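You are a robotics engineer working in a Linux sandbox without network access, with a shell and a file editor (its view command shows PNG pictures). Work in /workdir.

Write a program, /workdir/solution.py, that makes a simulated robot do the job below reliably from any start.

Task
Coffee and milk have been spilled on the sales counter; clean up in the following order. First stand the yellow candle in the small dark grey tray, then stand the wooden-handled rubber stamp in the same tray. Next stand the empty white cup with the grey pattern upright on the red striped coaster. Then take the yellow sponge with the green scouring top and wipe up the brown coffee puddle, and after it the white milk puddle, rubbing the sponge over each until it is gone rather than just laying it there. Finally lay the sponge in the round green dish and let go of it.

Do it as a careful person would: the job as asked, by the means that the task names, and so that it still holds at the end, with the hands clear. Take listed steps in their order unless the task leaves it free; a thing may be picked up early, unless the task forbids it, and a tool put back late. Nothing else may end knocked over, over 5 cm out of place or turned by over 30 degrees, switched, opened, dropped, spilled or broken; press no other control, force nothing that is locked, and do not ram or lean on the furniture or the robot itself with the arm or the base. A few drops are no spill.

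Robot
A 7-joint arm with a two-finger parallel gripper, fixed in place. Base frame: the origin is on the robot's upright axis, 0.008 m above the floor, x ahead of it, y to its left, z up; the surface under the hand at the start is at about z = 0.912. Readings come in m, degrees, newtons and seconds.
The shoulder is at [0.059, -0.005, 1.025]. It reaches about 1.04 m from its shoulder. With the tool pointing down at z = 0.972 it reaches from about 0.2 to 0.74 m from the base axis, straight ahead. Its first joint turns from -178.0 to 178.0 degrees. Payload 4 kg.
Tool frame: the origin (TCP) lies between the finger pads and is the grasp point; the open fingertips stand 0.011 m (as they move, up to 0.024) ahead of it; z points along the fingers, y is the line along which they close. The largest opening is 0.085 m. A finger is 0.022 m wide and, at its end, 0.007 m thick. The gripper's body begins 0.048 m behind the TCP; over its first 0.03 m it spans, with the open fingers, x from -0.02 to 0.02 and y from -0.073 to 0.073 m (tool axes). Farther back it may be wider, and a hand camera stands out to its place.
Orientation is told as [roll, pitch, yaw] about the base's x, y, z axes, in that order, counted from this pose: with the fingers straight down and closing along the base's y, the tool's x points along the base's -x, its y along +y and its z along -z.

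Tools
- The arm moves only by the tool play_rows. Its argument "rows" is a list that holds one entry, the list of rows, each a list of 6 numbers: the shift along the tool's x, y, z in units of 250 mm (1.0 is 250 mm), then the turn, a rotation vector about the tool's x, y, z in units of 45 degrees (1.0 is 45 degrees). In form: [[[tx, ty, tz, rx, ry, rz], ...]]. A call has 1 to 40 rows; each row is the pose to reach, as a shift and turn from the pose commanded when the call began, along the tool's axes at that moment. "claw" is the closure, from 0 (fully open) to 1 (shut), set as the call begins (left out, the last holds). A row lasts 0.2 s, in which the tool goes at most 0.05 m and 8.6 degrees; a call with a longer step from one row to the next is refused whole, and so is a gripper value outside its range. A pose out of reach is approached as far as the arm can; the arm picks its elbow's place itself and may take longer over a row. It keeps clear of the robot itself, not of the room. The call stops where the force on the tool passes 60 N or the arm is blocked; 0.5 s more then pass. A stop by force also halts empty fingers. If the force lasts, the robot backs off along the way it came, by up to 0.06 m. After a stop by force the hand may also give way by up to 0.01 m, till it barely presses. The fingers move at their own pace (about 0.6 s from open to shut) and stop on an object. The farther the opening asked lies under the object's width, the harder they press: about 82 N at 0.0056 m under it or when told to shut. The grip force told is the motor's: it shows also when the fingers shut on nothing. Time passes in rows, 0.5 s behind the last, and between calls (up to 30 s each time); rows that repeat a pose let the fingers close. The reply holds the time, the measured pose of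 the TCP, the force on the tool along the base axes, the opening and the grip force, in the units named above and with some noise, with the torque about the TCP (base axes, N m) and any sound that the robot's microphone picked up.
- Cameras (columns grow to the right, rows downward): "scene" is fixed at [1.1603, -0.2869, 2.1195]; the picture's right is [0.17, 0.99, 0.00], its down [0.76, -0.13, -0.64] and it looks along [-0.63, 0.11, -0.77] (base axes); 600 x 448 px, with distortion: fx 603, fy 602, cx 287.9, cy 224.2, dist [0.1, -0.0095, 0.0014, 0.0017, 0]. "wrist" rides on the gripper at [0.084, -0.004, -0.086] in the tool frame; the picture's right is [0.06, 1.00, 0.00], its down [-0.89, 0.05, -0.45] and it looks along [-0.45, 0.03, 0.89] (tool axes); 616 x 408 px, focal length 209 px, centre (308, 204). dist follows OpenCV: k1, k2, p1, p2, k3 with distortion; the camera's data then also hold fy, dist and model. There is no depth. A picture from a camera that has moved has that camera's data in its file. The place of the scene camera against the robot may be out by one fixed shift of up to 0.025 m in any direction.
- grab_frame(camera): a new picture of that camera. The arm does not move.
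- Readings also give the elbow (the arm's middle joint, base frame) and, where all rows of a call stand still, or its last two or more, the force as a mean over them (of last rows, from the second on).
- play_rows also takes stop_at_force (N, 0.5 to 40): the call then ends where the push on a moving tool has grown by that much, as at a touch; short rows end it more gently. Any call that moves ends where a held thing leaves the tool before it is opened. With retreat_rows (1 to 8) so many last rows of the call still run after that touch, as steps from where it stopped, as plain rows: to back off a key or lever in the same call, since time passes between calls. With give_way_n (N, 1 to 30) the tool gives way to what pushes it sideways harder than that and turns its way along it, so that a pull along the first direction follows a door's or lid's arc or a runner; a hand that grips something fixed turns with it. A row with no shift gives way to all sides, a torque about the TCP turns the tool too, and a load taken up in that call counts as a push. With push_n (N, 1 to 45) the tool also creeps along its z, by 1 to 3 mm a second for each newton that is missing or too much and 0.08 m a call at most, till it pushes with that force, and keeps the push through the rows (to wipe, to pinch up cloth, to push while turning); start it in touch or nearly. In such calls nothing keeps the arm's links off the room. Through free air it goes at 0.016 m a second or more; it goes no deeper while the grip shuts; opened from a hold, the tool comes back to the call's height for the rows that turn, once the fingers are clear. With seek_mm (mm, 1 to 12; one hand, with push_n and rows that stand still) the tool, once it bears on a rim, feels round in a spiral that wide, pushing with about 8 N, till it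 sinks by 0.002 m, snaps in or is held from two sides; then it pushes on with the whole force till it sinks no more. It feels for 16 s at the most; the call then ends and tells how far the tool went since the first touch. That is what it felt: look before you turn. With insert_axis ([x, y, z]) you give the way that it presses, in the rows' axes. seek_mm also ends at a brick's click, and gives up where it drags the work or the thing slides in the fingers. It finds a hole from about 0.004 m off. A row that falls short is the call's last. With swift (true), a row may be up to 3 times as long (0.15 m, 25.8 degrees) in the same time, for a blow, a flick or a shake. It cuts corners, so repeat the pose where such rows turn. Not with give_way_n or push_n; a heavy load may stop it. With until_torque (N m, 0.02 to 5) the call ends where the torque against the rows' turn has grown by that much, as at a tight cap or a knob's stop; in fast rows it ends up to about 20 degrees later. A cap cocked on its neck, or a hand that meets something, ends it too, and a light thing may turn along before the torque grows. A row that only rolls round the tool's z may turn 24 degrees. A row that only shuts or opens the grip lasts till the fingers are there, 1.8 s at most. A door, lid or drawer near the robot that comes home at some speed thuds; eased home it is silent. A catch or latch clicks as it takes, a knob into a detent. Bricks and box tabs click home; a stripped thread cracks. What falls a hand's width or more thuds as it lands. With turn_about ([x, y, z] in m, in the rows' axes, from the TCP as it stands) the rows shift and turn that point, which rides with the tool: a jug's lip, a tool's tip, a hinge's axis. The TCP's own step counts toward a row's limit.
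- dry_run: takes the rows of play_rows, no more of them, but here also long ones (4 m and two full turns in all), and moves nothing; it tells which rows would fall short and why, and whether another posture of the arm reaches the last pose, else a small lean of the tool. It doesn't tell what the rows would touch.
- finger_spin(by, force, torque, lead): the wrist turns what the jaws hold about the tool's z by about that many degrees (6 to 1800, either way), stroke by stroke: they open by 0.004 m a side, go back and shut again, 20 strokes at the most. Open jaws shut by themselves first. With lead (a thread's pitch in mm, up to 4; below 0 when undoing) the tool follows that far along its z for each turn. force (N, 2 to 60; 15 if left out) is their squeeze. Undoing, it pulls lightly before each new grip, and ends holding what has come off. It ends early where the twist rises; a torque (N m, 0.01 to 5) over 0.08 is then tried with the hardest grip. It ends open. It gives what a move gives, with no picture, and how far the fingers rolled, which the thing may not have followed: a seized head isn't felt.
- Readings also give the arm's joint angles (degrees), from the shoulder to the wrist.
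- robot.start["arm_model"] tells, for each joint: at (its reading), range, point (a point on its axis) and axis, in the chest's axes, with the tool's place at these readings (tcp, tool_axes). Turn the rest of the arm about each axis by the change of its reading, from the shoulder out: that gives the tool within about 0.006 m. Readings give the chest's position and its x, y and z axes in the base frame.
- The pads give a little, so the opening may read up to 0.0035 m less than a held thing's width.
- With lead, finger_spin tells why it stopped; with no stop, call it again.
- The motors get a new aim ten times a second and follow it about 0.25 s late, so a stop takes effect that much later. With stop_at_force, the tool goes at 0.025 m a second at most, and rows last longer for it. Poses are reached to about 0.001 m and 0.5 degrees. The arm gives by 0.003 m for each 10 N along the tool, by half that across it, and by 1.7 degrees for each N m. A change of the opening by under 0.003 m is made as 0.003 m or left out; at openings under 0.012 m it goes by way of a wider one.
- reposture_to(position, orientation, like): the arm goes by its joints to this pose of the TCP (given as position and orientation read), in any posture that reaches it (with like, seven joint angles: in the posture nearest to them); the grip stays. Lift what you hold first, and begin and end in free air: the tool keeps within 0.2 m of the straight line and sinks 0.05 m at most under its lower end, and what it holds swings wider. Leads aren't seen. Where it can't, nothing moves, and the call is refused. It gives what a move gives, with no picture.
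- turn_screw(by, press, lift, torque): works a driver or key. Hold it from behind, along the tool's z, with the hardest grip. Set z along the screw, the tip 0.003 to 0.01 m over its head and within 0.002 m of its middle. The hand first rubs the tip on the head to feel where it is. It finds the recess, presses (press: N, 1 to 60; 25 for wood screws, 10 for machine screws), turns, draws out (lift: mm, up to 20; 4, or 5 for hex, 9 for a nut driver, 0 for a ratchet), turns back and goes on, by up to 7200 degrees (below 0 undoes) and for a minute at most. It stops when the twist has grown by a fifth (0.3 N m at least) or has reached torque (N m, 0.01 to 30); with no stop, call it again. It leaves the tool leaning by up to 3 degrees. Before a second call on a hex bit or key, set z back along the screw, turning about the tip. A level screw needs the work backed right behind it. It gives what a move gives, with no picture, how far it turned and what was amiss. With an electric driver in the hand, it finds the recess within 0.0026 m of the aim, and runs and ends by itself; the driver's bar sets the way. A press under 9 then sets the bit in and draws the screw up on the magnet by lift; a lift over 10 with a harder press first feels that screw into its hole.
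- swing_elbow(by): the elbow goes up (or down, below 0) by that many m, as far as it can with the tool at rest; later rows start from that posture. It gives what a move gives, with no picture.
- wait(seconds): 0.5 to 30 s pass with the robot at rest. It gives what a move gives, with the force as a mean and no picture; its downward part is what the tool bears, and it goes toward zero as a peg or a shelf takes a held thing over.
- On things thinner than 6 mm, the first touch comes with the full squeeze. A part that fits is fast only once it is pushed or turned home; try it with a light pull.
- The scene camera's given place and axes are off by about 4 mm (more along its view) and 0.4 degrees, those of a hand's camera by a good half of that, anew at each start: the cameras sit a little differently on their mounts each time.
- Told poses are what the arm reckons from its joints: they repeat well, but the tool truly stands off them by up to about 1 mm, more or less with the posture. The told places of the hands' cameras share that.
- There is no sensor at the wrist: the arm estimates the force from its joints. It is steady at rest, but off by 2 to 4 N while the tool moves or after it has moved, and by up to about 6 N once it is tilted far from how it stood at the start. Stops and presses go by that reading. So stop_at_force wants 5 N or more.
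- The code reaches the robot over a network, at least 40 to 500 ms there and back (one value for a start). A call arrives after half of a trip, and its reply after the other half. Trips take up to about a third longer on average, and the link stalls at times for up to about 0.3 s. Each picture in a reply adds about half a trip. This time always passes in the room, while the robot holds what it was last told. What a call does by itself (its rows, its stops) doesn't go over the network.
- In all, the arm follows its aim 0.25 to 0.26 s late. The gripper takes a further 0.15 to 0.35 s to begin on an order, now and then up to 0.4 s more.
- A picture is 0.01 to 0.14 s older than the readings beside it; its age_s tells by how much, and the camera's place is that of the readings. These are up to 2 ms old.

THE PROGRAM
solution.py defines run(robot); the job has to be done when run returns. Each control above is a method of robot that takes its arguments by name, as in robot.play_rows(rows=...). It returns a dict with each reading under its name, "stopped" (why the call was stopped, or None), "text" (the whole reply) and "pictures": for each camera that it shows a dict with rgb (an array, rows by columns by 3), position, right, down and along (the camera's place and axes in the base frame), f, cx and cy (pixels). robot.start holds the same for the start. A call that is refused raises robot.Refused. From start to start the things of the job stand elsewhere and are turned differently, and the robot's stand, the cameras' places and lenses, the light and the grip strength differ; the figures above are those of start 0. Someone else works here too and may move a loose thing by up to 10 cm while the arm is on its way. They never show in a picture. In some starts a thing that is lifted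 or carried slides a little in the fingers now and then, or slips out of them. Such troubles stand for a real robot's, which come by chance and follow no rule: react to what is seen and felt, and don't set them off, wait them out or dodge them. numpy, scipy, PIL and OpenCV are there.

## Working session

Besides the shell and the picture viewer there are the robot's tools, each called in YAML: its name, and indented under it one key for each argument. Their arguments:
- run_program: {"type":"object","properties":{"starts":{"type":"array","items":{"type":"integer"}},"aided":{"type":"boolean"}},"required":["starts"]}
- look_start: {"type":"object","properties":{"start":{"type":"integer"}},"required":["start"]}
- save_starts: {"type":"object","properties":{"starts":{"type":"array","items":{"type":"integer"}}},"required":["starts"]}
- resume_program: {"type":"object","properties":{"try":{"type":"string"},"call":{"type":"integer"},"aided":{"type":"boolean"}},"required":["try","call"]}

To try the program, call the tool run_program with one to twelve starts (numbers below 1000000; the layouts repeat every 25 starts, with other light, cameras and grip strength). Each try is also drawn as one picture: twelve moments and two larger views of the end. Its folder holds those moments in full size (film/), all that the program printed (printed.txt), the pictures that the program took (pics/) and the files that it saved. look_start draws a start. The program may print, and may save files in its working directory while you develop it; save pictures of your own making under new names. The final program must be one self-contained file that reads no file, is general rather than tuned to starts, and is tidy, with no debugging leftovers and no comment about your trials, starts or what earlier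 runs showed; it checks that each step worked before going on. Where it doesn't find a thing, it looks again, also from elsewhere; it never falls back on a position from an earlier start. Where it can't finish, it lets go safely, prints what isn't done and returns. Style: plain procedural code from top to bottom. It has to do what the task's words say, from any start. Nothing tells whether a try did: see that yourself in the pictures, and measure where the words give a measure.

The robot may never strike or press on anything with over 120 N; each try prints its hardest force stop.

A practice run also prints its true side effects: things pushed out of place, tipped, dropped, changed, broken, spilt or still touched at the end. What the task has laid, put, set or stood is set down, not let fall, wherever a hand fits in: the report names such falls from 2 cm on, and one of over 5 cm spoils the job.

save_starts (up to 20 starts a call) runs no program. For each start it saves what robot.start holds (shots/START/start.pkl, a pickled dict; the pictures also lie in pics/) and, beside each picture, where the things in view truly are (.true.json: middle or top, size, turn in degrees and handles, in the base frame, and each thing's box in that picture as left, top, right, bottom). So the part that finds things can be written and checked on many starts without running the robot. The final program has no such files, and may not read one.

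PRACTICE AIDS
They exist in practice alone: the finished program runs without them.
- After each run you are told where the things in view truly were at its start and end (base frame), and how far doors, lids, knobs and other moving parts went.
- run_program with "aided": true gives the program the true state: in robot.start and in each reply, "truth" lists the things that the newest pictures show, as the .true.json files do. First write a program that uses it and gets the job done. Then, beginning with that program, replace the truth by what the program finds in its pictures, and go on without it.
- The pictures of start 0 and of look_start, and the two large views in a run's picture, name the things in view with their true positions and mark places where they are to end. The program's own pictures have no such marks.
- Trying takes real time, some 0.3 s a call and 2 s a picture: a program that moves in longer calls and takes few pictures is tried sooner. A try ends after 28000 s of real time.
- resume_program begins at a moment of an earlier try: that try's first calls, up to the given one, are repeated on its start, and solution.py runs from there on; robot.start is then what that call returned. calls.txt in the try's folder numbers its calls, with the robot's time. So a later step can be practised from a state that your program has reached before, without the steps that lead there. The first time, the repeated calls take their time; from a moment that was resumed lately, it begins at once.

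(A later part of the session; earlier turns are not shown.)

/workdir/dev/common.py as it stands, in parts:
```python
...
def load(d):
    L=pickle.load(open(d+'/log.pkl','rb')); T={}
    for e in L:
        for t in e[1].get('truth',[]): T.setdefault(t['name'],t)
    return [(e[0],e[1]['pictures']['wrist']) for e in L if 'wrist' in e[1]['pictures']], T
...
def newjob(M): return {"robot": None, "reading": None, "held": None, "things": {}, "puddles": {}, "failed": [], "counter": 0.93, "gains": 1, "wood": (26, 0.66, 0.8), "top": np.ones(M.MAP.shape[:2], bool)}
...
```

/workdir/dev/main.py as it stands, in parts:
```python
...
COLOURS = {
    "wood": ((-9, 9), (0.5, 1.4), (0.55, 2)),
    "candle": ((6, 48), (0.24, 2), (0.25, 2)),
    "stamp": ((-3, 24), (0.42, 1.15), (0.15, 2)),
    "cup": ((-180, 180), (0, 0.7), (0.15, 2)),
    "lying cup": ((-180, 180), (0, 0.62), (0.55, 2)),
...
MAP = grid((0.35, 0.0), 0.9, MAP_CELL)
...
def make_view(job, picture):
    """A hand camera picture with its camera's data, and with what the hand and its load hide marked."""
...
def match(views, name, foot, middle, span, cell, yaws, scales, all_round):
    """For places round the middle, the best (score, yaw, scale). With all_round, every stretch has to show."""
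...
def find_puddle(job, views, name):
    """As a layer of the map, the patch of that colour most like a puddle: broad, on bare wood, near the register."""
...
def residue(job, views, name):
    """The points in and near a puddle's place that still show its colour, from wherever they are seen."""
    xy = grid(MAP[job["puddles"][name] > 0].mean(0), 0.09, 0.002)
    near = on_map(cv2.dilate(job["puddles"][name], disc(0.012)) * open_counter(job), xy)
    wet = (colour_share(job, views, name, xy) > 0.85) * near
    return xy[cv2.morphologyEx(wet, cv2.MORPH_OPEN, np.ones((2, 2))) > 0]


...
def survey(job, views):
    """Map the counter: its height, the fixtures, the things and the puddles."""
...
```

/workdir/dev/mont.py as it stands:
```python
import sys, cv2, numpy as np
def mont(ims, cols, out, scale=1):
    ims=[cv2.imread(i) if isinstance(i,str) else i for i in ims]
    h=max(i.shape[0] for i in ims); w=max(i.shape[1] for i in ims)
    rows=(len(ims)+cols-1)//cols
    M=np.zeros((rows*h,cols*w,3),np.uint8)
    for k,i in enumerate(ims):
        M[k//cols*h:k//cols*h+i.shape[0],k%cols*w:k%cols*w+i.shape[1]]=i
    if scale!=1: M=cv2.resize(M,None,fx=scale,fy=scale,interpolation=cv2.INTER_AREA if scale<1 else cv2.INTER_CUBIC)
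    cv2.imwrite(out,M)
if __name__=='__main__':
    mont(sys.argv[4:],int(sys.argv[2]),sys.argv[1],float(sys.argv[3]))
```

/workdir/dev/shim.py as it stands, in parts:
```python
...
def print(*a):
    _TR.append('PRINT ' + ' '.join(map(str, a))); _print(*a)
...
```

```bash
cd /workdir; for s in 35 73; do echo "== $s"; grep -n -B10 -A14 "missed the cup" runs/027_start$s/trace.txt | cut -c1-160; done; echo == 62; grep -n "PRINT\|find \|residue\|misfit" runs/027_start62/trace.txt | tail -60 | cut -c1-130
```

```text
== 35
122-   find cup -> {shape=cup xy=[0.529, 0.24] yaw=0.000 scale=1.000 score=0.537}
123-   plan_grasp cup coaster -> {cost=0.622 pose=[0.529, 0.24, 0.978, 87.112, 20.0, 0.0]}
124-84 play {claw=0.000} t183.5 [0.427,0.189,1.139] [0,25,-153] F[-0.6,-1.0,1.1] w0.0851 g0.1  
125-85 play {} t186.1 [0.528,0.24,1.049] [0,20,-93] F[-1.0,-0.5,0.8] w0.0851 g0.0  
126-86 grab {camera=wrist}
127-   refine cup -> {shape=cup xy=[0.53, 0.246] yaw=0.000 scale=1.000 score=0.540}
128-87 play {stop_at_force=9} t190.5 [0.53,0.244,0.978] [0,20,-93] F[-0.6,-0.1,0.9] w0.0851 g0.0  
129-88 play {claw=0.247} t192.3 [0.53,0.244,0.978] [0,20,-93] F[-1.0,0.4,0.6] w0.0644 g0.0  
130-89 play {claw=0.000} t194.1 [0.53,0.244,0.978] [0,20,-93] F[-1.0,0.3,0.6] w0.0851 g0.1  
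131-90 play {} t195.2 [0.529,0.244,1.039] [0,20,-93] F[-0.8,-0.5,0.5] w0.0851 g0.2  
132:PRINT Trouble: the fingers missed the cup.
133-91 play {claw=0.000} t196.6 [0.53,0.244,1.038] [0,20,-93] F[-1.1,-0.5,0.8] w0.0851 g0.1  
134-92 play {} t197.6 [0.53,0.244,1.067] [0,20,-93] F[-0.8,-1.8,0.1] w0.0851 g0.0  
135-93 play {} t200.2 [0.336,0.42,1.132] [0,29,-123] F[-1.7,-0.5,0.9] w0.0851 g0.1  
136-94 grab {camera=wrist}
137-   find coaster -> {shape=coaster xy=[0.406, 0.528] yaw=84.500 scale=1.000 score=0.600}
138-95 play {} t202.9 [0.326,0.282,1.143] [0,24,-134] F[-1.9,-0.2,-0.7] w0.0851 g0.1  
139-96 grab {camera=wrist}
140-   find dish -> {shape=dish xy=[0.402, 0.362] yaw=0.000 scale=1.000 score=0.565}
141-97 play {} t205.2 [0.31,0.117,1.158] [0,14,-155] F[-1.9,-0.5,0.7] w0.0851 g0.0  
142-98 grab {camera=wrist}
143-   find sponge -> {shape=sponge xy=[0.372, 0.146] yaw=84.500 scale=1.000 score=0.600}
144-99 play {} t207.5 [0.426,0.188,1.139] [0,25,-153] F[-0.8,-0.3,-0.1] w0.0851 g0.1  
145-100 grab {camera=wrist}
146-   find cup -> {shape=cup xy=[0.542, 0.293] yaw=0.000 scale=1.000 score=0.553}
== 73
122-   find cup -> {shape=cup xy=[0.623, 0.25] yaw=0.000 scale=1.000 score=0.596}
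123-   plan_grasp cup coaster -> {cost=1.684 pose=[0.623, 0.25, 0.984, 73.962, 20.0, 0.0]}
124-84 play {claw=0.000} t205.7 [0.505,0.197,1.138] [0,28,-156] F[0.4,-0.4,-1.3] w0.0853 g0.0  
125-85 play {} t208.3 [0.623,0.25,1.055] [0,20,-106] F[0.1,1.2,-1.1] w0.0853 g0.0  
126-86 grab {camera=wrist}
127-   refine cup -> {shape=cup xy=[0.624, 0.251] yaw=0.000 scale=1.000 score=0.497}
128-87 play {stop_at_force=9} t212.8 [0.623,0.251,0.984] [0,20,-106] F[0.4,1.6,-0.6] w0.0853 g0.1  
129-88 play {claw=0.247} t214.6 [0.623,0.251,0.984] [0,20,-106] F[0.4,1.6,-0.5] w0.0645 g0.1  
130-89 play {claw=0.000} t216.6 [0.623,0.251,0.984] [0,20,-106] F[0.3,1.6,-0.7] w0.0853 g0.1  
131-90 play {} t217.7 [0.623,0.251,1.044] [0,20,-106] F[-0.4,-0.9,-0.9] w0.0853 g0.1  
132:PRINT Trouble: the fingers missed the cup.
133-91 play {claw=0.000} t219.1 [0.623,0.251,1.044] [0,20,-106] F[-0.5,-0.8,-0.5] w0.0853 g0.1  
134-92 play {} t220.1 [0.623,0.252,1.072] [0,20,-106] F[0.3,-0.3,-1.0] w0.0853 g0.0  
135-93 play {} t222.7 [0.384,0.428,1.134] [0,30,-127] F[1.4,-0.4,-1.9] w0.0853 g0.0  
136-94 grab {camera=wrist}
137-   find coaster -> {shape=coaster xy=[0.466, 0.536] yaw=83.000 scale=1.000 score=0.594}
138-95 play {} t225.6 [0.359,0.271,1.146] [0,24,-138] F[0.7,-0.4,-0.2] w0.0853 g0.1  
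139-96 grab {camera=wrist}
140-   find dish -> {shape=dish xy=[0.44, 0.348] yaw=0.000 scale=1.000 score=0.565}
141-97 play {} t228.0 [0.506,0.199,1.14] [0,28,-156] F[-0.4,1.3,-0.8] w0.0853 g0.1  
142-98 grab {camera=wrist}
143-   find cup -> {shape=cup xy=[0.573, 0.321] yaw=0.000 scale=1.000 score=0.575}
144-99 play {} t229.8 [0.478,0.262,1.138] [0,28,-156] F[-0.7,0.0,0.5] w0.0853 g0.1  
145-100 grab {camera=wrist}
146-   find cup -> {shape=cup xy=[0.573, 0.321] yaw=0.000 scale=1.000 score=0.580}
== 62
28:   find keypad -> {shape=keypad xy=[0.647, 0.054] yaw=88.500 scale=1.000 score=0.566}
29:   find tray -> {shape=tray xy=[0.366, -0.396] yaw=6.000 scale=1.070 score=0.540}
30:   find coaster -> {shape=coaster xy=[0.376, 0.594] yaw=13.000 scale=1.000 score=0.535}
31:   find dish -> {shape=dish xy=[0.418, 0.41] yaw=0.000 scale=1.000 score=0.371}
32:   find candle -> {shape=candle xy=[0.43, -0.266] yaw=0.000 scale=1.000 score=0.352}
33:   find stamp -> {shape=stamp xy=[0.655, -0.194] yaw=34.500 scale=1.000 score=0.409}
34:   find cup -> {shape=cup xy=[0.546, 0.3] yaw=0.000 scale=1.000 score=0.481}
35:   find sponge -> {shape=sponge xy=[0.362, 0.25] yaw=80.000 scale=1.000 score=0.534}
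44:PRINT Done: look the counter over.
47:   find tray -> {shape=tray xy=[0.366, -0.398] yaw=7.500 scale=1.070 score=0.591}
50:   find candle -> {shape=candle xy=[0.43, -0.268] yaw=0.000 scale=1.000 score=0.182}
53:   find candle -> {shape=candle xy=[0.43, -0.266] yaw=0.000 scale=1.000 score=0.375}
68:   misfit tray -> 0.000
72:   find tray -> {shape=tray xy=[0.37, -0.396] yaw=6.000 scale=1.070 score=0.543}
86:   find candle -> {shape=candle xy=[0.307, -0.406] yaw=0.000 scale=1.000 score=0.600}
89:   find tray -> {shape=tray xy=[0.37, -0.398] yaw=7.500 scale=1.040 score=0.498}
90:PRINT Done: stand the candle in the tray.
93:   find tray -> {shape=tray xy=[0.368, -0.398] yaw=7.500 scale=1.040 score=0.435}
96:   find candle -> {shape=candle xy=[0.307, -0.406] yaw=0.000 scale=1.000 score=0.600}
99:   find stamp -> {shape=stamp xy=[0.656, -0.194] yaw=34.500 scale=1.000 score=0.465}
107:   find stamp -> {shape=stamp xy=[0.656, -0.194] yaw=31.500 scale=1.000 score=0.463}
122:   misfit tray -> 0.000
129:   find stamp -> {shape=stamp xy=[0.419, -0.392] yaw=171.500 scale=1.000 score=0.429}
132:   find tray -> {shape=tray xy=[0.368, -0.398] yaw=6.000 scale=1.040 score=0.413}
133:PRINT Done: stand the stamp in the tray.
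137:   find coaster -> {shape=coaster xy=[0.374, 0.596] yaw=13.000 scale=1.000 score=0.562}
140:   find dish -> {shape=dish xy=[0.42, 0.41] yaw=0.000 scale=1.000 score=0.243}
143:   find sponge -> {shape=sponge xy=[0.362, 0.25] yaw=80.000 scale=1.000 score=0.582}
146:   find cup -> {shape=cup xy=[0.548, 0.3] yaw=0.000 scale=1.000 score=0.538}
164:   misfit coaster -> 0.000
171:   find cup -> {shape=cup xy=[0.376, 0.597] yaw=0.000 scale=1.000 score=0.393}
174:   find coaster -> {shape=coaster xy=[0.374, 0.598] yaw=13.000 scale=1.000 score=0.394}
175:PRINT Done: stand the cup on the coaster.
213:PRINT Done: find the coffee.
252:PRINT Done: find the milk.
255:   find dish -> {shape=dish xy=[0.42, 0.41] yaw=0.000 scale=1.000 score=0.364}
258:   find coaster -> {shape=coaster xy=[0.374, 0.598] yaw=14.500 scale=1.000 score=0.368}
261:   find cup -> {shape=cup xy=[0.376, 0.597] yaw=0.000 scale=1.000 score=0.451}
264:   find sponge -> {shape=sponge xy=[0.362, 0.25] yaw=80.000 scale=1.000 score=0.571}
293:   residue coffee -> []
294:   residue coffee -> []
295:PRINT Done: wipe up the coffee.
320:   residue milk -> []
321:   residue milk -> []
322:PRINT Done: wipe up the milk.
330:   misfit dish -> 0.000
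339:   find sponge -> {shape=sponge xy=[0.421, 0.409] yaw=48.500 scale=1.000 score=0.567}
342:   find dish -> {shape=dish xy=[0.418, 0.41] yaw=0.000 scale=1.000 score=0.568}
343:PRINT Done: lay the sponge in the dish.
346:   find cup -> {shape=cup xy=[0.376, 0.597] yaw=0.000 scale=1.000 score=0.381}
349:   find coaster -> {shape=coaster xy=[0.374, 0.598] yaw=13.000 scale=1.000 score=0.385}
350:PRINT Done: check the cup again.
353:   find candle -> {shape=candle xy=[0.307, -0.406] yaw=0.000 scale=1.000 score=0.541}
356:   find tray -> {shape=tray xy=[0.37, -0.398] yaw=7.500 scale=1.040 score=0.409}
357:PRINT Done: check the candle again.
360:   find stamp -> {shape=stamp xy=[0.419, -0.392] yaw=170.000 scale=1.000 score=0.452}
363:   find tray -> {shape=tray xy=[0.368, -0.398] yaw=7.500 scale=1.070 score=0.403}
364:PRINT Done: check the stamp again.
```

View /workdir/dev/a.png

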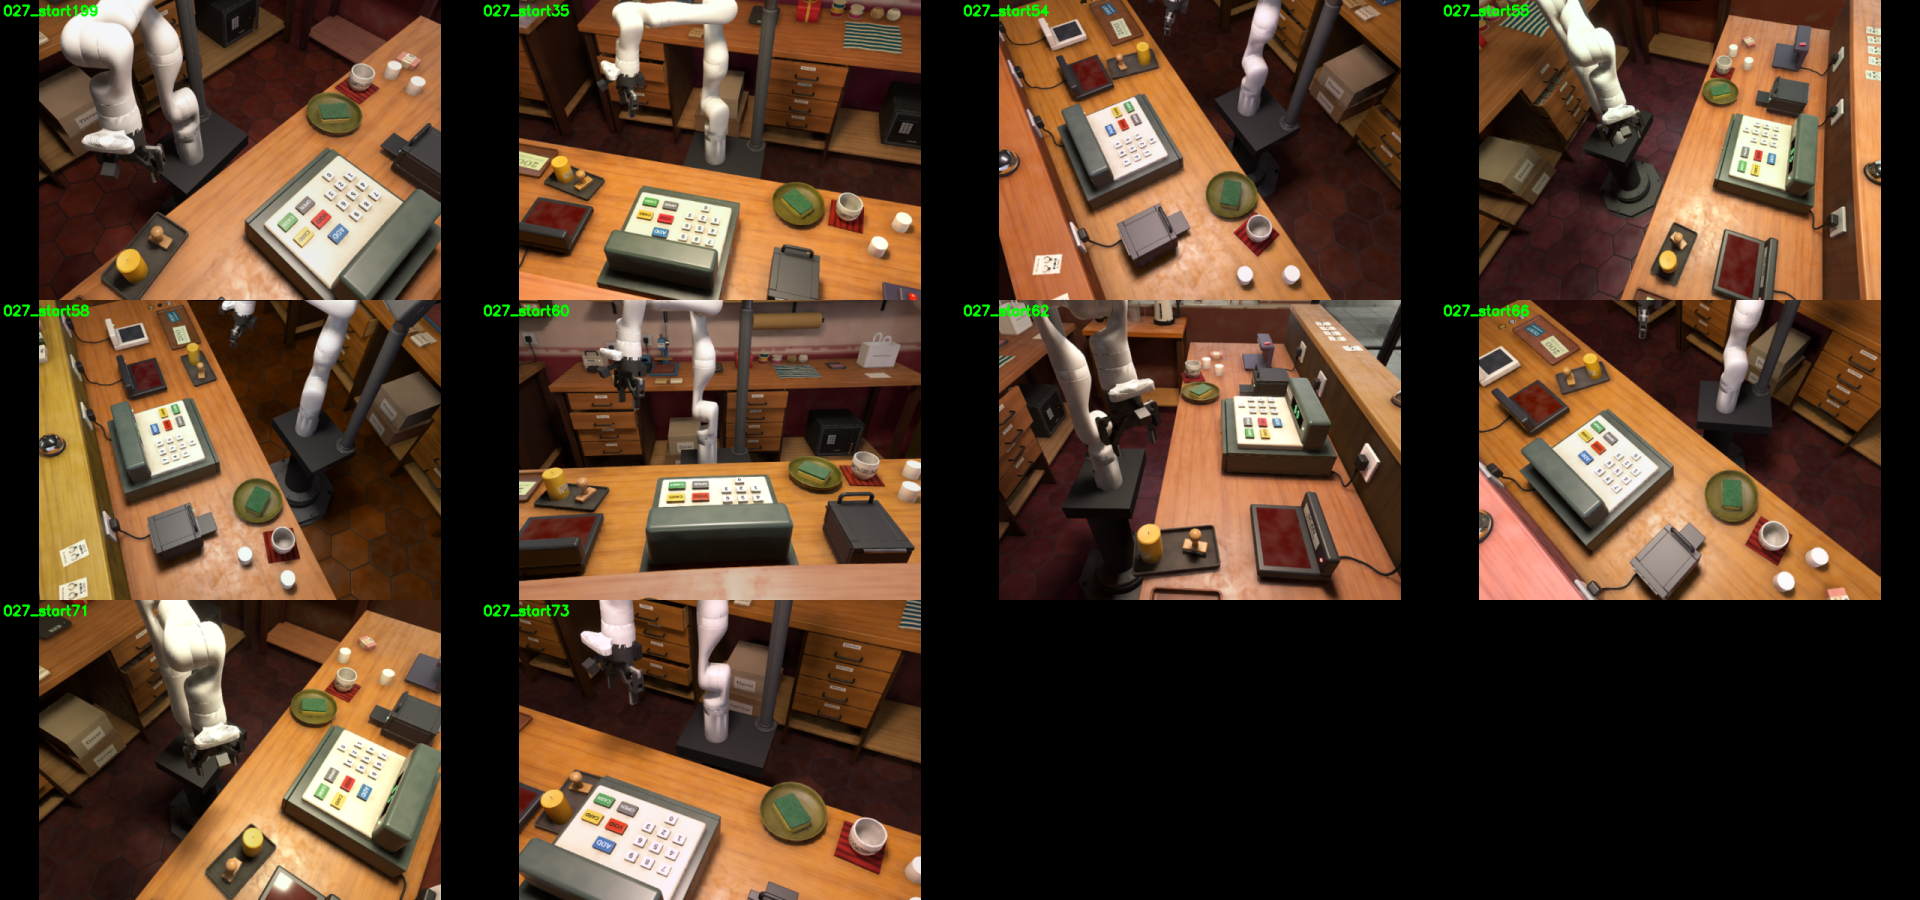

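```bash
cd /workdir; sed -n 175,255p runs/027_start62/trace.txt | cut -c1-110 | grep -v grab | head -60; cat dev/show.py; cat dev/wiped.py; ls dev
```

```text
PRINT Done: stand the cup on the coaster.
119 play {} t308.6 [0.316,-0.176,1.161] [0,15,168] F[1.4,-1.2,-1.5] w0.0853 g0.0  
121 play {} t311.2 [0.342,-0.058,1.158] [0,15,168] F[0.5,-0.7,0.2] w0.0853 g0.0  
123 play {} t313.8 [0.366,0.059,1.159] [0,15,168] F[0.6,0.2,-0.7] w0.0853 g0.0  
   find_puddle coffee -> arr(361, 361)
125 play {} t318.4 [0.177,0.434,1.251] [0,27,-105] F[-0.2,-1.7,-0.8] w0.0853 g0.0  
127 play {} t321.1 [0.226,0.285,1.22] [0,10,-120] F[0.7,-1.3,-0.1] w0.0853 g0.1  
129 play {} t323.9 [0.378,0.318,1.25] [0,27,-135] F[0.0,-0.3,-0.3] w0.0853 g0.0  
131 play {} t326.5 [0.345,0.165,1.221] [0,10,-150] F[0.7,0.0,-0.5] w0.0853 g0.1  
133 play {} t329.4 [0.496,0.117,1.25] [0,27,-165] F[0.6,-1.6,-0.2] w0.0853 g0.1  
135 play {} t332.2 [0.389,-0.0,1.219] [0,10,-180] F[0.2,-0.1,-1.0] w0.0853 g0.1  
137 play {} t335.1 [0.496,-0.116,1.25] [0,27,165] F[-0.1,-1.0,-0.7] w0.0853 g0.0  
139 play {} t338.0 [0.345,-0.165,1.221] [0,10,150] F[-0.7,-0.2,0.5] w0.0853 g0.1  
141 play {} t340.6 [0.378,-0.318,1.25] [0,27,135] F[-1.0,-0.5,-0.1] w0.0853 g0.1  
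143 play {} t343.3 [0.225,-0.285,1.219] [0,10,120] F[0.5,-1.5,-0.4] w0.0853 g0.1  
145 play {} t346.2 [0.177,-0.435,1.25] [0,27,105] F[-0.3,0.3,0.1] w0.0853 g0.1  
   find_puddle coffee -> arr(361, 361)
147 play {} t350.2 [0.32,-0.175,1.157] [0,15,169] F[0.3,-0.7,0.5] w0.0853 g0.0  
149 play {} t352.9 [0.344,-0.057,1.157] [0,15,169] F[0.6,-1.1,-0.7] w0.0853 g0.1  
151 play {} t355.4 [0.369,0.06,1.158] [0,15,169] F[0.7,-1.3,-0.6] w0.0853 g0.1  
   find_puddle coffee -> arr(361, 361)
PRINT Done: find the coffee.
153 play {} t358.1 [0.356,-0.062,1.16] [0,14,-168] F[1.8,-0.4,-0.9] w0.0853 g0.1  
155 play {} t360.8 [0.332,0.057,1.16] [0,14,-168] F[-0.2,-1.1,-0.2] w0.0853 g0.0  
157 play {} t363.3 [0.307,0.174,1.159] [0,14,-168] F[0.5,-1.6,-0.9] w0.0853 g0.0  
   find_puddle milk -> arr(361, 361)
159 play {} t367.2 [0.177,0.435,1.25] [0,27,-105] F[0.3,-2.1,-0.6] w0.0853 g0.1  
161 play {} t369.9 [0.225,0.286,1.22] [0,10,-120] F[0.3,-1.3,0.4] w0.0853 g0.0  
163 play {} t372.6 [0.379,0.319,1.25] [0,27,-135] F[1.4,-1.8,-1.7] w0.0853 g0.1  
165 play {} t375.5 [0.345,0.164,1.221] [0,10,-150] F[0.4,-0.8,0.2] w0.0853 g0.0  
167 play {} t378.2 [0.495,0.118,1.25] [0,27,-165] F[-0.1,-1.3,-0.4] w0.0853 g0.1  
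169 play {} t381.0 [0.39,-0.001,1.219] [0,10,-180] F[1.0,-1.1,-0.5] w0.0853 g0.2  
171 play {} t383.7 [0.496,-0.116,1.25] [0,27,165] F[1.2,-0.8,-0.1] w0.0853 g0.1  
173 play {} t386.6 [0.345,-0.165,1.219] [0,10,150] F[-0.4,0.4,0.4] w0.0853 g0.0  
175 play {} t389.4 [0.378,-0.318,1.25] [0,27,135] F[0.9,-0.1,0.1] w0.0853 g0.0  
177 play {} t392.1 [0.224,-0.285,1.22] [0,10,120] F[-0.2,0.4,-0.9] w0.0853 g0.0  
179 play {} t394.8 [0.176,-0.435,1.249] [0,27,105] F[0.0,-0.2,0.4] w0.0853 g0.1  
180 repo {} t398.3 [0.176,-0.434,1.25] [0,27,105] F[0.4,0.0,0.4] w0.0853 g0.0  
   find_puddle milk -> arr(361, 361)
182 play {} t403.0 [0.357,-0.061,1.161] [0,14,-168] F[0.4,-1.1,-0.7] w0.0853 g0.0  
184 play {} t405.6 [0.332,0.057,1.16] [0,14,-168] F[0.2,-1.9,-0.9] w0.0853 g0.1  
186 play {} t408.4 [0.308,0.174,1.16] [0,14,-168] F[0.2,-1.2,-0.8] w0.0853 g0.0  
   find_puddle milk -> arr(361, 361)
PRINT Done: find the milk.
188 play {} t411.6 [0.342,0.322,1.141] [0,26,-131] F[1.1,-1.1,-1.0] w0.0853 g0.0  
   find dish -> {shape=dish xy=[0.42, 0.41] yaw=0.000 scale=1.000 score=0.364}
import sys,pickle
sys.path.insert(0,'/workdir/dev')
from mont import mont
import cv2
ims=[]
for a in sys.argv[3:]:
    d,c=a.split(':'); L=pickle.load(open('/workdir/runs/'+d+'/rec.pkl','rb'))
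    for i in c.split(','):
        im=list(L[int(i)][2]['pictures'].values())[0]['rgb'][...,::-1].copy(); cv2.putText(im,d+':'+i,(4,400),0,.6,(0,255,0),2); ims.append(im)
mont(ims,int(sys.argv[1]),'/workdir/dev/a.png',float(sys.argv[2]))
import sys,glob,pickle,cv2,numpy as np
sys.path.insert(0,'/workdir/dev')
from mont import mont
ims=[]
for d in sorted(glob.glob(f'/workdir/runs/{sys.argv[1]}_*')):
    T=open(d+'/trace.txt').read().split('\n'); L=pickle.load(open(d+'/rec.pkl','rb'))
    for nm in ('coffee','milk'):
        k=[i for i,l in enumerate(T) if 'residue '+nm in l]
        if not k: continue
        g=[int(l.split()[0]) for l in T[:k[-1]] if ' grab ' in l][-1]
        im=L[g][2]['pictures']['wrist']['rgb'][:330,:,::-1].copy()
        cv2.putText(im,d.split('_')[-1]+' '+nm,(4,20),0,.7,(0,255,0),2); ims.append(im)
mont(ims,4,'/workdir/dev/a.png',0.78)
a.png
b.png
build.sh
collect.py
common.py
db.pkl
dirs.pkl
e1.py
e2.py
e3.py
e4.py
ed.py
ends.py
exp.py
held.pkl
inject.py
kin.py
main.py
main_v1.py
main_v3.py
main_v4.py
main_v5.py
mont.py
o0.txt
o1.txt
shim.py
show.py
slides.py
slides2.py
stamp.pkl
t1.py
t10.py
t11.py
t12.py
t13.py
t14.py
t15.py
t16.py
t17.py
t18.py
t19.py
t2.py
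t20.py
t21.py
t22.py
t23.py
t24.py
t25.py
t26.py
t27.py
t28.py
t29.py
t3.py
t30.py
t31.py
t32.py
t33.py
t34.py
t4.py
t40.py
t41.py
t42.py
t43.py
t44.py
t45.py
t46.py
t47.py
t5.py
t6.py
t7.py
t8.py
t9.py
tab.py
vis.py
wiped.py
```

```bash
cd /workdir; grep -n "grab" runs/027_start62/trace.txt | sed -n 75,100p | cut -c1-30 | tr '\n' ' '; python3 dev/show.py 3 1 027_start62:120,122,124,154,156,158,12,14,16
```

```text
248:185 grab {camera=wrist} 250:187 grab {camera=wrist} 254:189 grab {camera=wrist} 257:191 grab {camera=wrist} 260:193 grab {camera=wrist} 263:195 grab {camera=wrist} 268:198 grab {camera=wrist} 275:203 grab {camera=wrist} 291:218 grab {camera=wrist} 300:222 grab {camera=wrist} 318:239 grab {camera=wrist} 325:241 grab {camera=wrist} 328:243 grab {camera=wrist} 338:251 grab {camera=wrist} 341:253 grab {camera=wrist} 345:255 grab {camera=wrist} 348:257 grab {camera=wrist} 352:259 grab {camera=wrist} 355:261 grab {camera=wrist} 359:263 grab {camera=wrist} 362:265 grab {camera=wrist} 
```

View /workdir/dev/a.png

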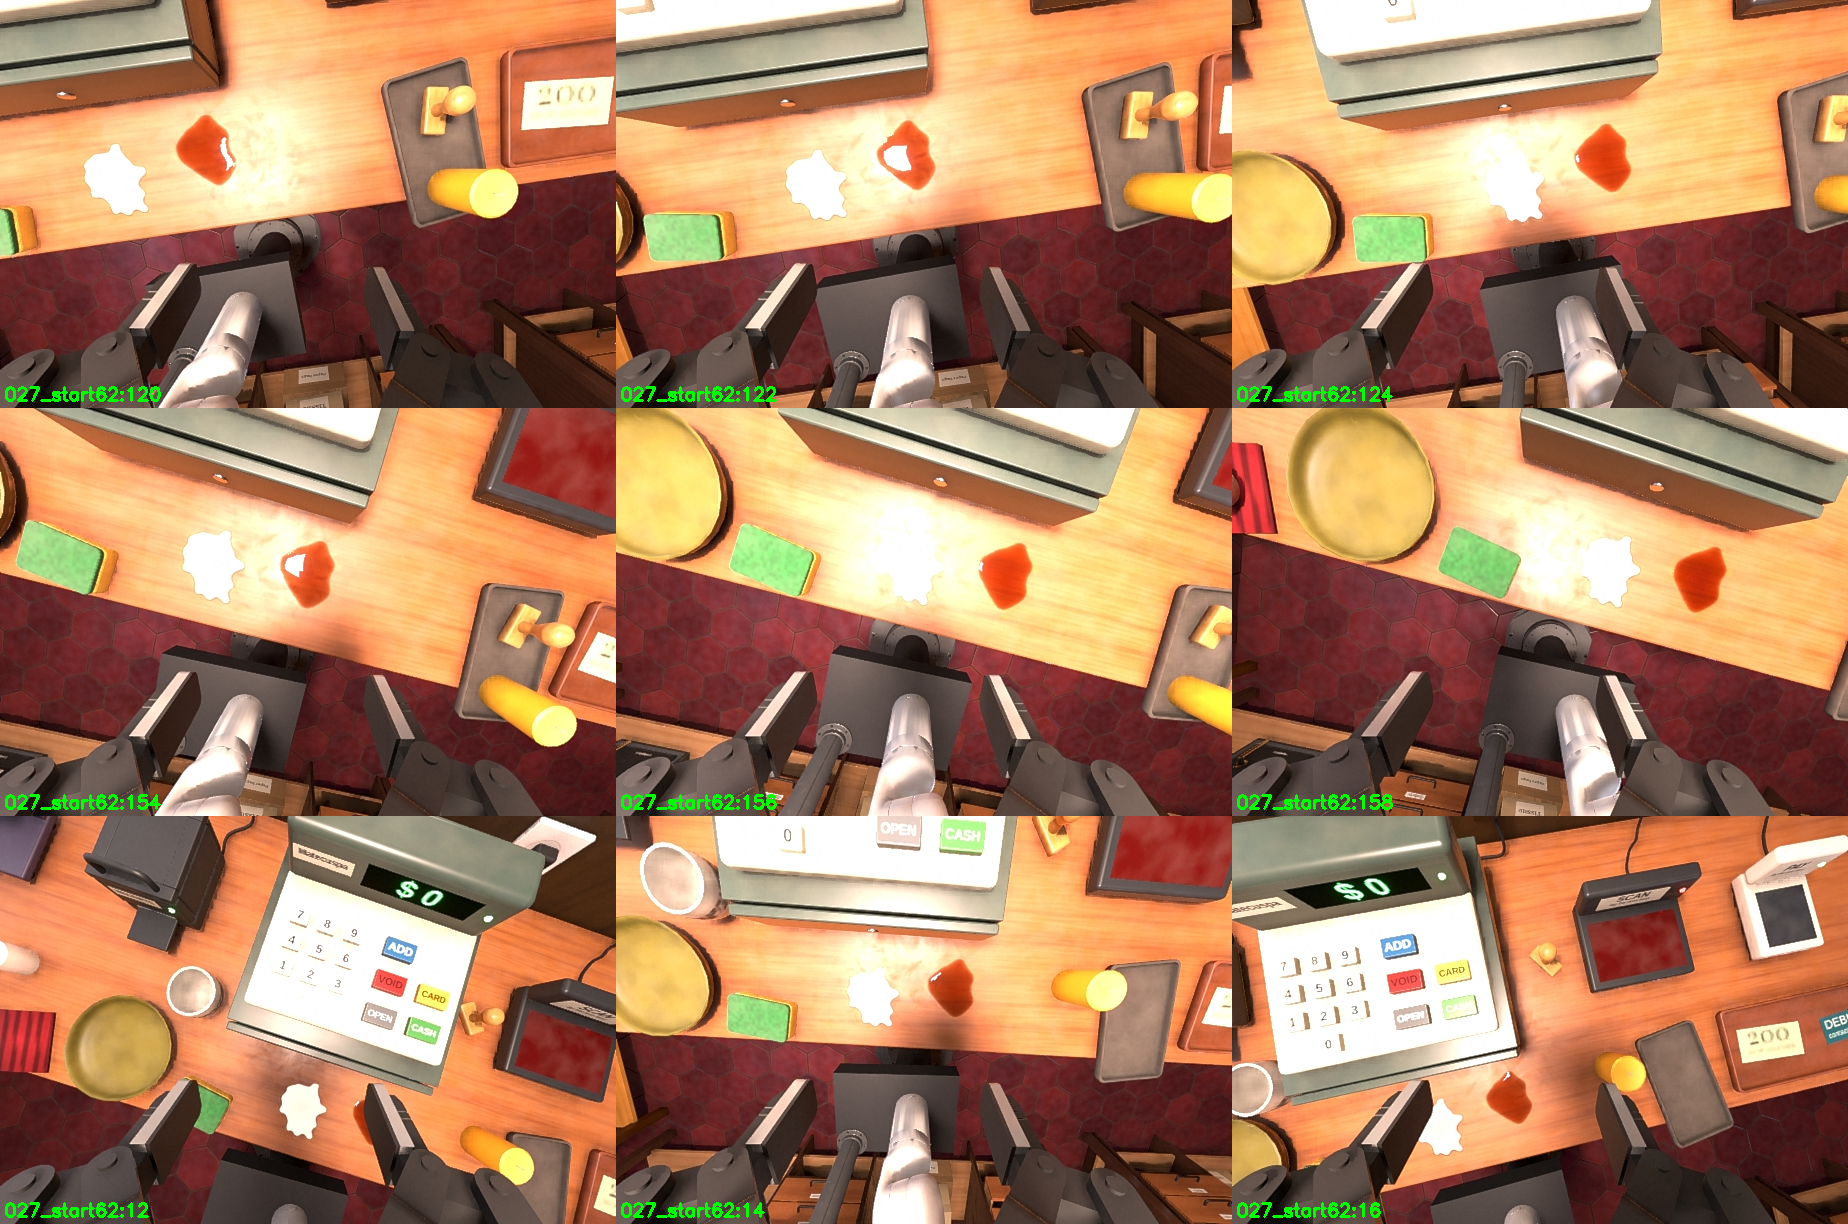

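```bash
cd /workdir; cat dev/common.py; grep -l "residue\|find_puddle" dev/t*.py; cat dev/t46.py | head -50; ls runs/*/rec.pkl | wc -l; ls -d runs/*/ | tr '\n' ' '
```

```text
import pickle, glob, numpy as np, cv2, sys
sys.path.insert(0,'/workdir'); sys.path.insert(0,'/workdir/dev')
from mont import mont
def load(d):
    L=pickle.load(open(d+'/log.pkl','rb')); T={}
    for e in L:
        for t in e[1].get('truth',[]): T.setdefault(t['name'],t)
    return [(e[0],e[1]['pictures']['wrist']) for e in L if 'wrist' in e[1]['pictures']], T
RUNS=sorted(glob.glob('/workdir/runs/006_*'),key=lambda s:int(s.split('start')[1]))
def proj(v,P):
    d=np.asarray(P)-v['position']; z=np.maximum(d@v['along'],1e-3)
    return np.stack([v['cx']+v['f']*(d@v['right'])/z, v['cy']+v['f']*(d@v['down'])/z],-1)
NAMES=dict(candle='beeswax candle',tray='jewellery tray',stamp='rubber stamp',cup='white dye cup',coaster='felted coaster',sponge='sponge',dish='glazed dish')
from scipy.spatial.transform import Rotation
def loadv(d,vis):
    L=pickle.load(open(d+'/log.pkl','rb')); out=[]
    for tag,g,r in L:
        if 'wrist' not in g['pictures']: continue
        R=Rotation.from_euler('xyz',r['orientation'],degrees=True).as_matrix()@np.diag([-1.,1,-1])
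        v=vis.make_view(g['pictures']['wrist'],[c@R.T+r['position'] for c in vis.hand_parts(r['grip_width'])])
        out.append((tag,v))
    return out, load(d)[1]
def newjob(M): return {"robot": None, "reading": None, "held": None, "things": {}, "puddles": {}, "failed": [], "counter": 0.93, "gains": 1, "wood": (26, 0.66, 0.8), "top": np.ones(M.MAP.shape[:2], bool)}
def mviews(d,M,job):
    import os
    out=[]
    if os.path.exists(d+'/log.pkl'):
        for tag,g,r in pickle.load(open(d+'/log.pkl','rb')):
            if 'wrist' not in g['pictures']: continue
            job['reading']=r; v=M.make_view(job,g['pictures']['wrist']); v['tag']=tag; v['reading']=r; out.append(v)
    else:
        for i,(n,k,r) in enumerate(pickle.load(open(d+'/rec.pkl','rb'))):
            if isinstance(r,str): continue
            if 'position' in r: job['reading']=r
            if n=='grab_frame' and 'wrist' in r['pictures']:
                v=M.make_view(job,r['pictures']['wrist']); v['tag']='survey' if len(out)<11 else i; v['call']=i; v['reading']=job['reading']; v['pic']=r['pictures']['wrist']; out.append(v)
    return out
def getjob(d,M):
    import os
    job=newjob(M); job['fixtures']=np.zeros(M.MAP.shape[:2],np.float32); V=mviews(d,M,job)
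    if os.path.exists(d+'/job3.pkl'): job=pickle.load(open(d+'/job3.pkl','rb')); return job,[M.toned(job,v) for v in V]
    M.survey(job,[v for v in V if v['tag']=='survey']); pickle.dump(job,open(d+'/job3.pkl','wb')); return job,[M.toned(job,v) for v in V]
def truth(s):
    import json
    return {t['name']:t for f in ('scene','wrist') for t in json.load(open(f'/workdir/shots/{s}/pics/000_{f}.true.json'))['things']}
dev/t22.py
dev/t40.py
dev/t9.py
import sys,pickle,numpy as np
sys.path.insert(0,'/workdir/dev')
import main as m
S=pickle.load(open('/workdir/dev/held.pkl','rb'))
for name in ('candle','cup','stamp','sponge'):
    out=[]
    for s in S:
        if s['name']!=name: continue
        job={'held':None,'gains':s['gains'],'wood':(26,.66,.8),'reading':s['reading']}
        v=m.make_view(job,s['pic']); job['held']=name
        out.append((round(m.here(job)[4],-1),round(s['slid']*1e3),round(m.sag(job,v)*1e3),s['d'][:3]+s['d'][9:]))
    print(name,' '.join(f"{e}" if t<4 and (e<10 or name=='sponge') else f"[{d}:l{l} t{t} e{e}]" for l,t,e,d in sorted(out,key=lambda o:o[2])))
83
runs/003_start3/ runs/004_start3/ runs/005_start3/ runs/006_start0/ runs/006_start1/ runs/006_start13/ runs/006_start17/ runs/006_start18/ runs/006_start2/ runs/006_start21/ runs/006_start23/ runs/006_start24/ runs/006_start5/ runs/007_start13/ runs/008_start13/ runs/009_start13/ runs/010_start13/ runs/011_start0/ runs/011_start1/ runs/011_start17/ runs/012_start0/ runs/012_start1/ runs/012_start16/ runs/013_start16/ runs/014_start16/ runs/015_start1/ runs/015_start16/ runs/015_start2/ runs/015_start3/ runs/015_start4/ runs/015_start5/ runs/015_start6/ runs/015_start7/ runs/016_start0/ runs/016_start3/ runs/016_start4/ runs/016_start5/ runs/017_start14/ runs/017_start16/ runs/017_start17/ runs/017_start18/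 runs/017_start2/ runs/017_start21/ runs/017_start23/ runs/017_start7/ runs/018_start10/ runs/018_start11/ runs/018_start7/ runs/018_start8/ runs/018_start9/ runs/019_start32/ runs/019_start33/ runs/019_start34/ runs/019_start35/ runs/019_start36/ runs/019_start37/ runs/019_start38/ runs/019_start40/ runs/019_start44/ runs/019_start45/ runs/019_start47/ runs/019_start49/ runs/025_start139/ runs/025_start140/ runs/025_start145/ runs/025_start150/ runs/025_start160/ runs/025_start165/ runs/025_start174/ runs/025_start177/ runs/025_start192/ runs/025_start36/ runs/025_start38/ runs/025_start47/ runs/026_start112/ runs/026_start157/ runs/026_start158/ runs/026_start168/ runs/026_start177/ runs/026_start199/ runs/026_start51/ runs/026_start53/ runs/026_start54/ runs/026_start56/ runs/026_start59/ runs/026_start69/ runs/027_start199/ runs/027_start35/ runs/027_start54/ runs/027_start55/ runs/027_start58/ runs/027_start60/ runs/027_start62/ runs/027_start66/ runs/027_start71/ runs/027_start73/ 
```

```bash
cd /workdir; cat > dev/t50.py <<'EOF'
# cache: per run, job after survey (with final things), the close puddle views, and after-wipe views
import sys,glob,pickle,os,re,numpy as np
sys.path.insert(0,'/workdir/dev')
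import main as M
from common import newjob
ds=[d for d in sorted(glob.glob('/workdir/runs/02[5-9]_*'))][int(sys.argv[1])::2]
for d in ds:
    if os.path.exists(d+'/pud.pkl') or not os.path.exists(d+'/rec.pkl'): continue
    T=open(d+'/trace.txt').read().split('\n'); L=pickle.load(open(d+'/rec.pkl','rb'))
    if not any('Done: wipe up the milk' in l for l in T): continue
    job=newjob(M); job['fixtures']=np.zeros(M.MAP.shape[:2],np.float32)
    G=[];rd=None
    for i,(n,k,r) in enumerate(L):
        if isinstance(r,str): continue
        if 'position' in r: rd=r
        if n=='grab_frame': G.append((i,{a:b for a,b in rd.items() if a!='pictures'},r['pictures']['wrist']))
    V=[]
    for i,r,p in G[:11]:
        job['reading']=r; V.append(M.make_view(job,p))
    M.survey(job,V)
    k=[i for i,l in enumerate(T) if 'Done: stand the cup' in l][0]
    for l in T[:k]:
        m=re.match(r'\s+find (\w+) -> \{shape=\w+ xy=\[(.*?), (.*?)\] yaw=(\S+) scale=(\S+) score=(\S+)\}',l)
        if m and m[1] in job['things'] and float(m[6])>0.24: job['things'][m[1]].update(xy=np.array([float(m[2]),float(m[3])]),yaw=float(m[4]))
    out={'job':job}
    D={i:(r,p) for i,r,p in G}
    for nm in ('coffee','milk'):
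        k=[i for i,l in enumerate(T) if 'Done: find the '+nm in l][0]
        out['near '+nm]=[D[int(l.split()[0])] for l in T[:k] if ' grab ' in l][-3:]
        k=[i for i,l in enumerate(T) if 'residue '+nm in l][0]
        out['after '+nm]=[D[int(l.split()[0])] for l in T[:k] if ' grab ' in l][-1:]
    pickle.dump(out,open(d+'/pud.pkl','wb'))
EOF
(OMP_NUM_THREADS=1 python3 dev/t50.py 0 & OMP_NUM_THREADS=1 python3 dev/t50.py 1; wait) 2>&1 | tail; ls runs/*/pud.pkl | wc -l
```

```text
32
```

```bash
cd /workdir; cat > dev/t51.py <<'EOF'
import sys,glob,pickle,numpy as np,cv2
sys.path.insert(0,'/workdir/dev')
import main as M
for d in sorted(glob.glob('/workdir/runs/*/pud.pkl')):
    P=pickle.load(open(d,'rb')); job=P['job']; row=d.split('/')[-2]+' '
    def views(key):
        out=[]
        for r,p in P[key]:
            job['reading']=r; out.append(M.make_view(job,p))
        return out
    for nm,his in (('coffee',(0.84,0.92,0.97)),('milk',(3,))):
        N,A=views('near '+nm),views('after '+nm)
        row+=f"| {nm} sweep {job['puddles'][nm].sum()} wood {np.round(job['wood'],2)} "
        for hi in his:
            c=M.COLOURS[nm]; M.COLOURS[nm]=(c[0],c[1],(c[2][0],hi))
            f=M.find_puddle(job,N,nm); old=job['puddles'][nm]; job['puddles'][nm]=old|f
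            if job['puddles'][nm].any(): row+=f" [{f.sum()} r{len(M.residue(job,N[::2],nm))} a{len(M.residue(job,A,nm))}]"
            job['puddles'][nm]=old
    print(row)
EOF
python3 dev/t51.py
```

```text
025_start139 | coffee sweep 202 wood [29.18  0.68  0.77]  [195 r944 a0] [195 r944 a0] [195 r944 a0]| milk sweep 234 wood [29.39  0.67  0.72]  [259 r1394 a0]
025_start140 | coffee sweep 205 wood [21.88  0.61  0.9 ]  [204 r964 a0] [209 r1038 a0] [209 r1041 a6]| milk sweep 232 wood [23.64  0.58  1.  ]  [251 r1385 a0]
025_start145 | coffee sweep 193 wood [32.19  0.65  0.79]  [169 r792 a0] [169 r792 a0] [169 r792 a0]| milk sweep 237 wood [32.81  0.7   0.8 ]  [248 r1345 a0]
025_start150 | coffee sweep 187 wood [28.9   0.72  0.81]  [180 r881 a0] [180 r881 a0] [180 r881 a0]| milk sweep 238 wood [29.6   0.74  0.96]  [238 r1338 a0]
025_start160 | coffee sweep 195 wood [25.21  0.63  0.88]  [185 r885 a0] [208 r1049 a37] [221 r1107 a95]| milk sweep 218 wood [25.54  0.64  0.84]  [227 r1290 a0]
025_start165 | coffee sweep 192 wood [26.74  0.6   0.99]  [203 r938 a0] [203 r941 a0] [203 r941 a0]| milk sweep 235 wood [33.17  0.59  1.  ]  [414 r1372 a0]
025_start174 | coffee sweep 197 wood [27.31  0.64  0.85]  [195 r903 a0] [195 r912 a0] [195 r912 a0]| milk sweep 238 wood [27.92  0.67  0.85]  [237 r1356 a0]
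025_start192 | coffee sweep 202 wood [24.01  0.67  0.57]  [195 r1057 a0] [195 r1057 a0] [195 r1057 a0]| milk sweep 236 wood [24.38  0.68  0.6 ]  [244 r1326 a0]
025_start36 | coffee sweep 211 wood [26.91  0.61  0.78]  [202 r943 a0] [202 r943 a0] [202 r943 a0]| milk sweep 231 wood [27.34  0.63  0.8 ]  [239 r1398 a0]
025_start38 | coffee sweep 204 wood [25.94  0.57  0.91]  [199 r1066 a150] [206 r1079 a192] [206 r1079 a225]| milk sweep 230 wood [32.33  0.55  1.  ]  [248 r1262 a0]
025_start47 | coffee sweep 206 wood [25.37  0.72  0.99]  [168 r829 a0] [168 r829 a0] [168 r829 a0]| milk sweep 229 wood [32.05  0.67  1.  ]  [314 r1345 a0]
026_start112 | coffee sweep 208 wood [23.76  0.55  0.83]  [204 r959 a0] [205 r968 a28] [205 r968 a48]| milk sweep 241 wood [24.88  0.54  0.97]  [345 r1431 a0]
026_start157 | coffee sweep 136 wood [27.23  0.6   0.99]  [173 r491 a0] [198 r962 a0] [204 r1063 a0]| milk sweep 241 wood [30.42  0.63  1.  ]  [251 r1291 a0]
026_start158 | coffee sweep 204 wood [22.55  0.6   0.96]  [191 r974 a0] [205 r1060 a0] [206 r1056 a0]| milk sweep 220 wood [23.25  0.61  0.95]  [229 r1257 a0]
026_start168 | coffee sweep 209 wood [25.2   0.64  0.94]  [200 r922 a0] [200 r934 a8] [200 r934 a35]| milk sweep 229 wood [28.58  0.63  1.  ]  [294 r1288 a0]
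026_start177 | coffee sweep 149 wood [25.11  0.54  0.78]  [123 r346 a0] [187 r865 a100] [193 r989 a174]| milk sweep 240 wood [26.32  0.5   0.91]  [314 r1301 a0]
026_start51 | coffee sweep 218 wood [25.76  0.56  0.81]  [213 r1059 a0] [214 r1059 a0] [214 r1059 a0]| milk sweep 232 wood [25.67  0.58  0.72]  [236 r1307 a0]
026_start53 | coffee sweep 204 wood [23.81  0.59  0.95]  [196 r956 a0] [196 r956 a0] [196 r956 a0]| milk sweep 237 wood [24.69  0.62  0.92]  [289 r1405 a0]
026_start54 | coffee sweep 218 wood [28.88  0.69  0.81]  [197 r957 a0] [197 r957 a4] [197 r957 a4]| milk sweep 231 wood [30.14  0.7   0.86]  [240 r1311 a0]
026_start56 | coffee sweep 199 wood [24.05  0.56  1.  ]  [185 r794 a0] [185 r797 a0] [185 r797 a0]| milk sweep 238 wood [25.74  0.54  1.  ]  [460 r1366 a0]
026_start59 | coffee sweep 211 wood [28.68  0.65  0.98]  [206 r1065 a0] [207 r1075 a0] [207 r1075 a0]| milk sweep 222 wood [31.25  0.66  1.  ]  [281 r1286 a0]
026_start69 | coffee sweep 219 wood [25.38  0.61  0.99]  [200 r1018 a0] [211 r1062 a6] [212 r1062 a21]| milk sweep 219 wood [27.23  0.64  0.99]  [225 r1281 a0]
027_start199 | coffee sweep 210 wood [28.1   0.65  0.89]  [206 r1008 a0] [213 r1096 a0] [213 r1106 a0]| milk sweep 220 wood [31.71  0.63  1.  ]  [402 r1348 a0]
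027_start35 | coffee sweep 208 wood [24.99  0.61  0.93]  [202 r1001 a0] [204 r1038 a0] [204 r1038 a8]| milk sweep 215 wood [26.14  0.61  0.95]  [215 r1223 a0]
027_start54 | coffee sweep 215 wood [29.03  0.65  0.88]  [197 r940 a0] [197 r940 a10] [197 r940 a39]| milk sweep 230 wood [30.08  0.7   0.79]  [237 r1320 a0]
027_start55 | coffee sweep 217 wood [27.5   0.61  0.86]  [216 r1174 a0] [217 r1230 a44] [218 r1226 a56]| milk sweep 226 wood [29.53  0.61  1.  ]  [229 r1287 a0]
027_start58 | coffee sweep 205 wood [24.64  0.64  0.9 ]  [185 r957 a16] [185 r957 a16] [185 r957 a16]| milk sweep 235 wood [25.41  0.66  0.93]  [243 r1391 a0]
027_start60 | coffee sweep 206 wood [30.88  0.6   0.93]  [203 r1021 a0] [203 r1021 a12] [203 r1021 a14]| milk sweep 222 wood [32.12  0.65  0.88]  [239 r1269 a0]
027_start62 | coffee sweep 132 wood [22.46  0.62  0.95]  [0 r0 a0] [0 r202 a0] [123 r682 a0]| milk sweep 261 wood [31.39  0.56  1.  ]  [0 r1545 a0]
027_start66 | coffee sweep 205 wood [30.65  0.69  0.8 ]  [174 r875 a4] [174 r875 a4] [174 r875 a4]| milk sweep 234 wood [31.61  0.73  0.81]  [234 r1356 a0]
027_start71 | coffee sweep 211 wood [27.96  0.68  0.88]  [204 r1005 a0] [207 r1014 a0] [207 r1014 a4]| milk sweep 216 wood [28.07  0.67  0.97]  [228 r1288 a0]
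027_start73 | coffee sweep 195 wood [31.13  0.67  0.93]  [168 r897 a0] [168 r897 a0] [168 r897 a11]| milk sweep 233 wood [31.55  0.66  0.9 ]  [243 r1333 a0]
```

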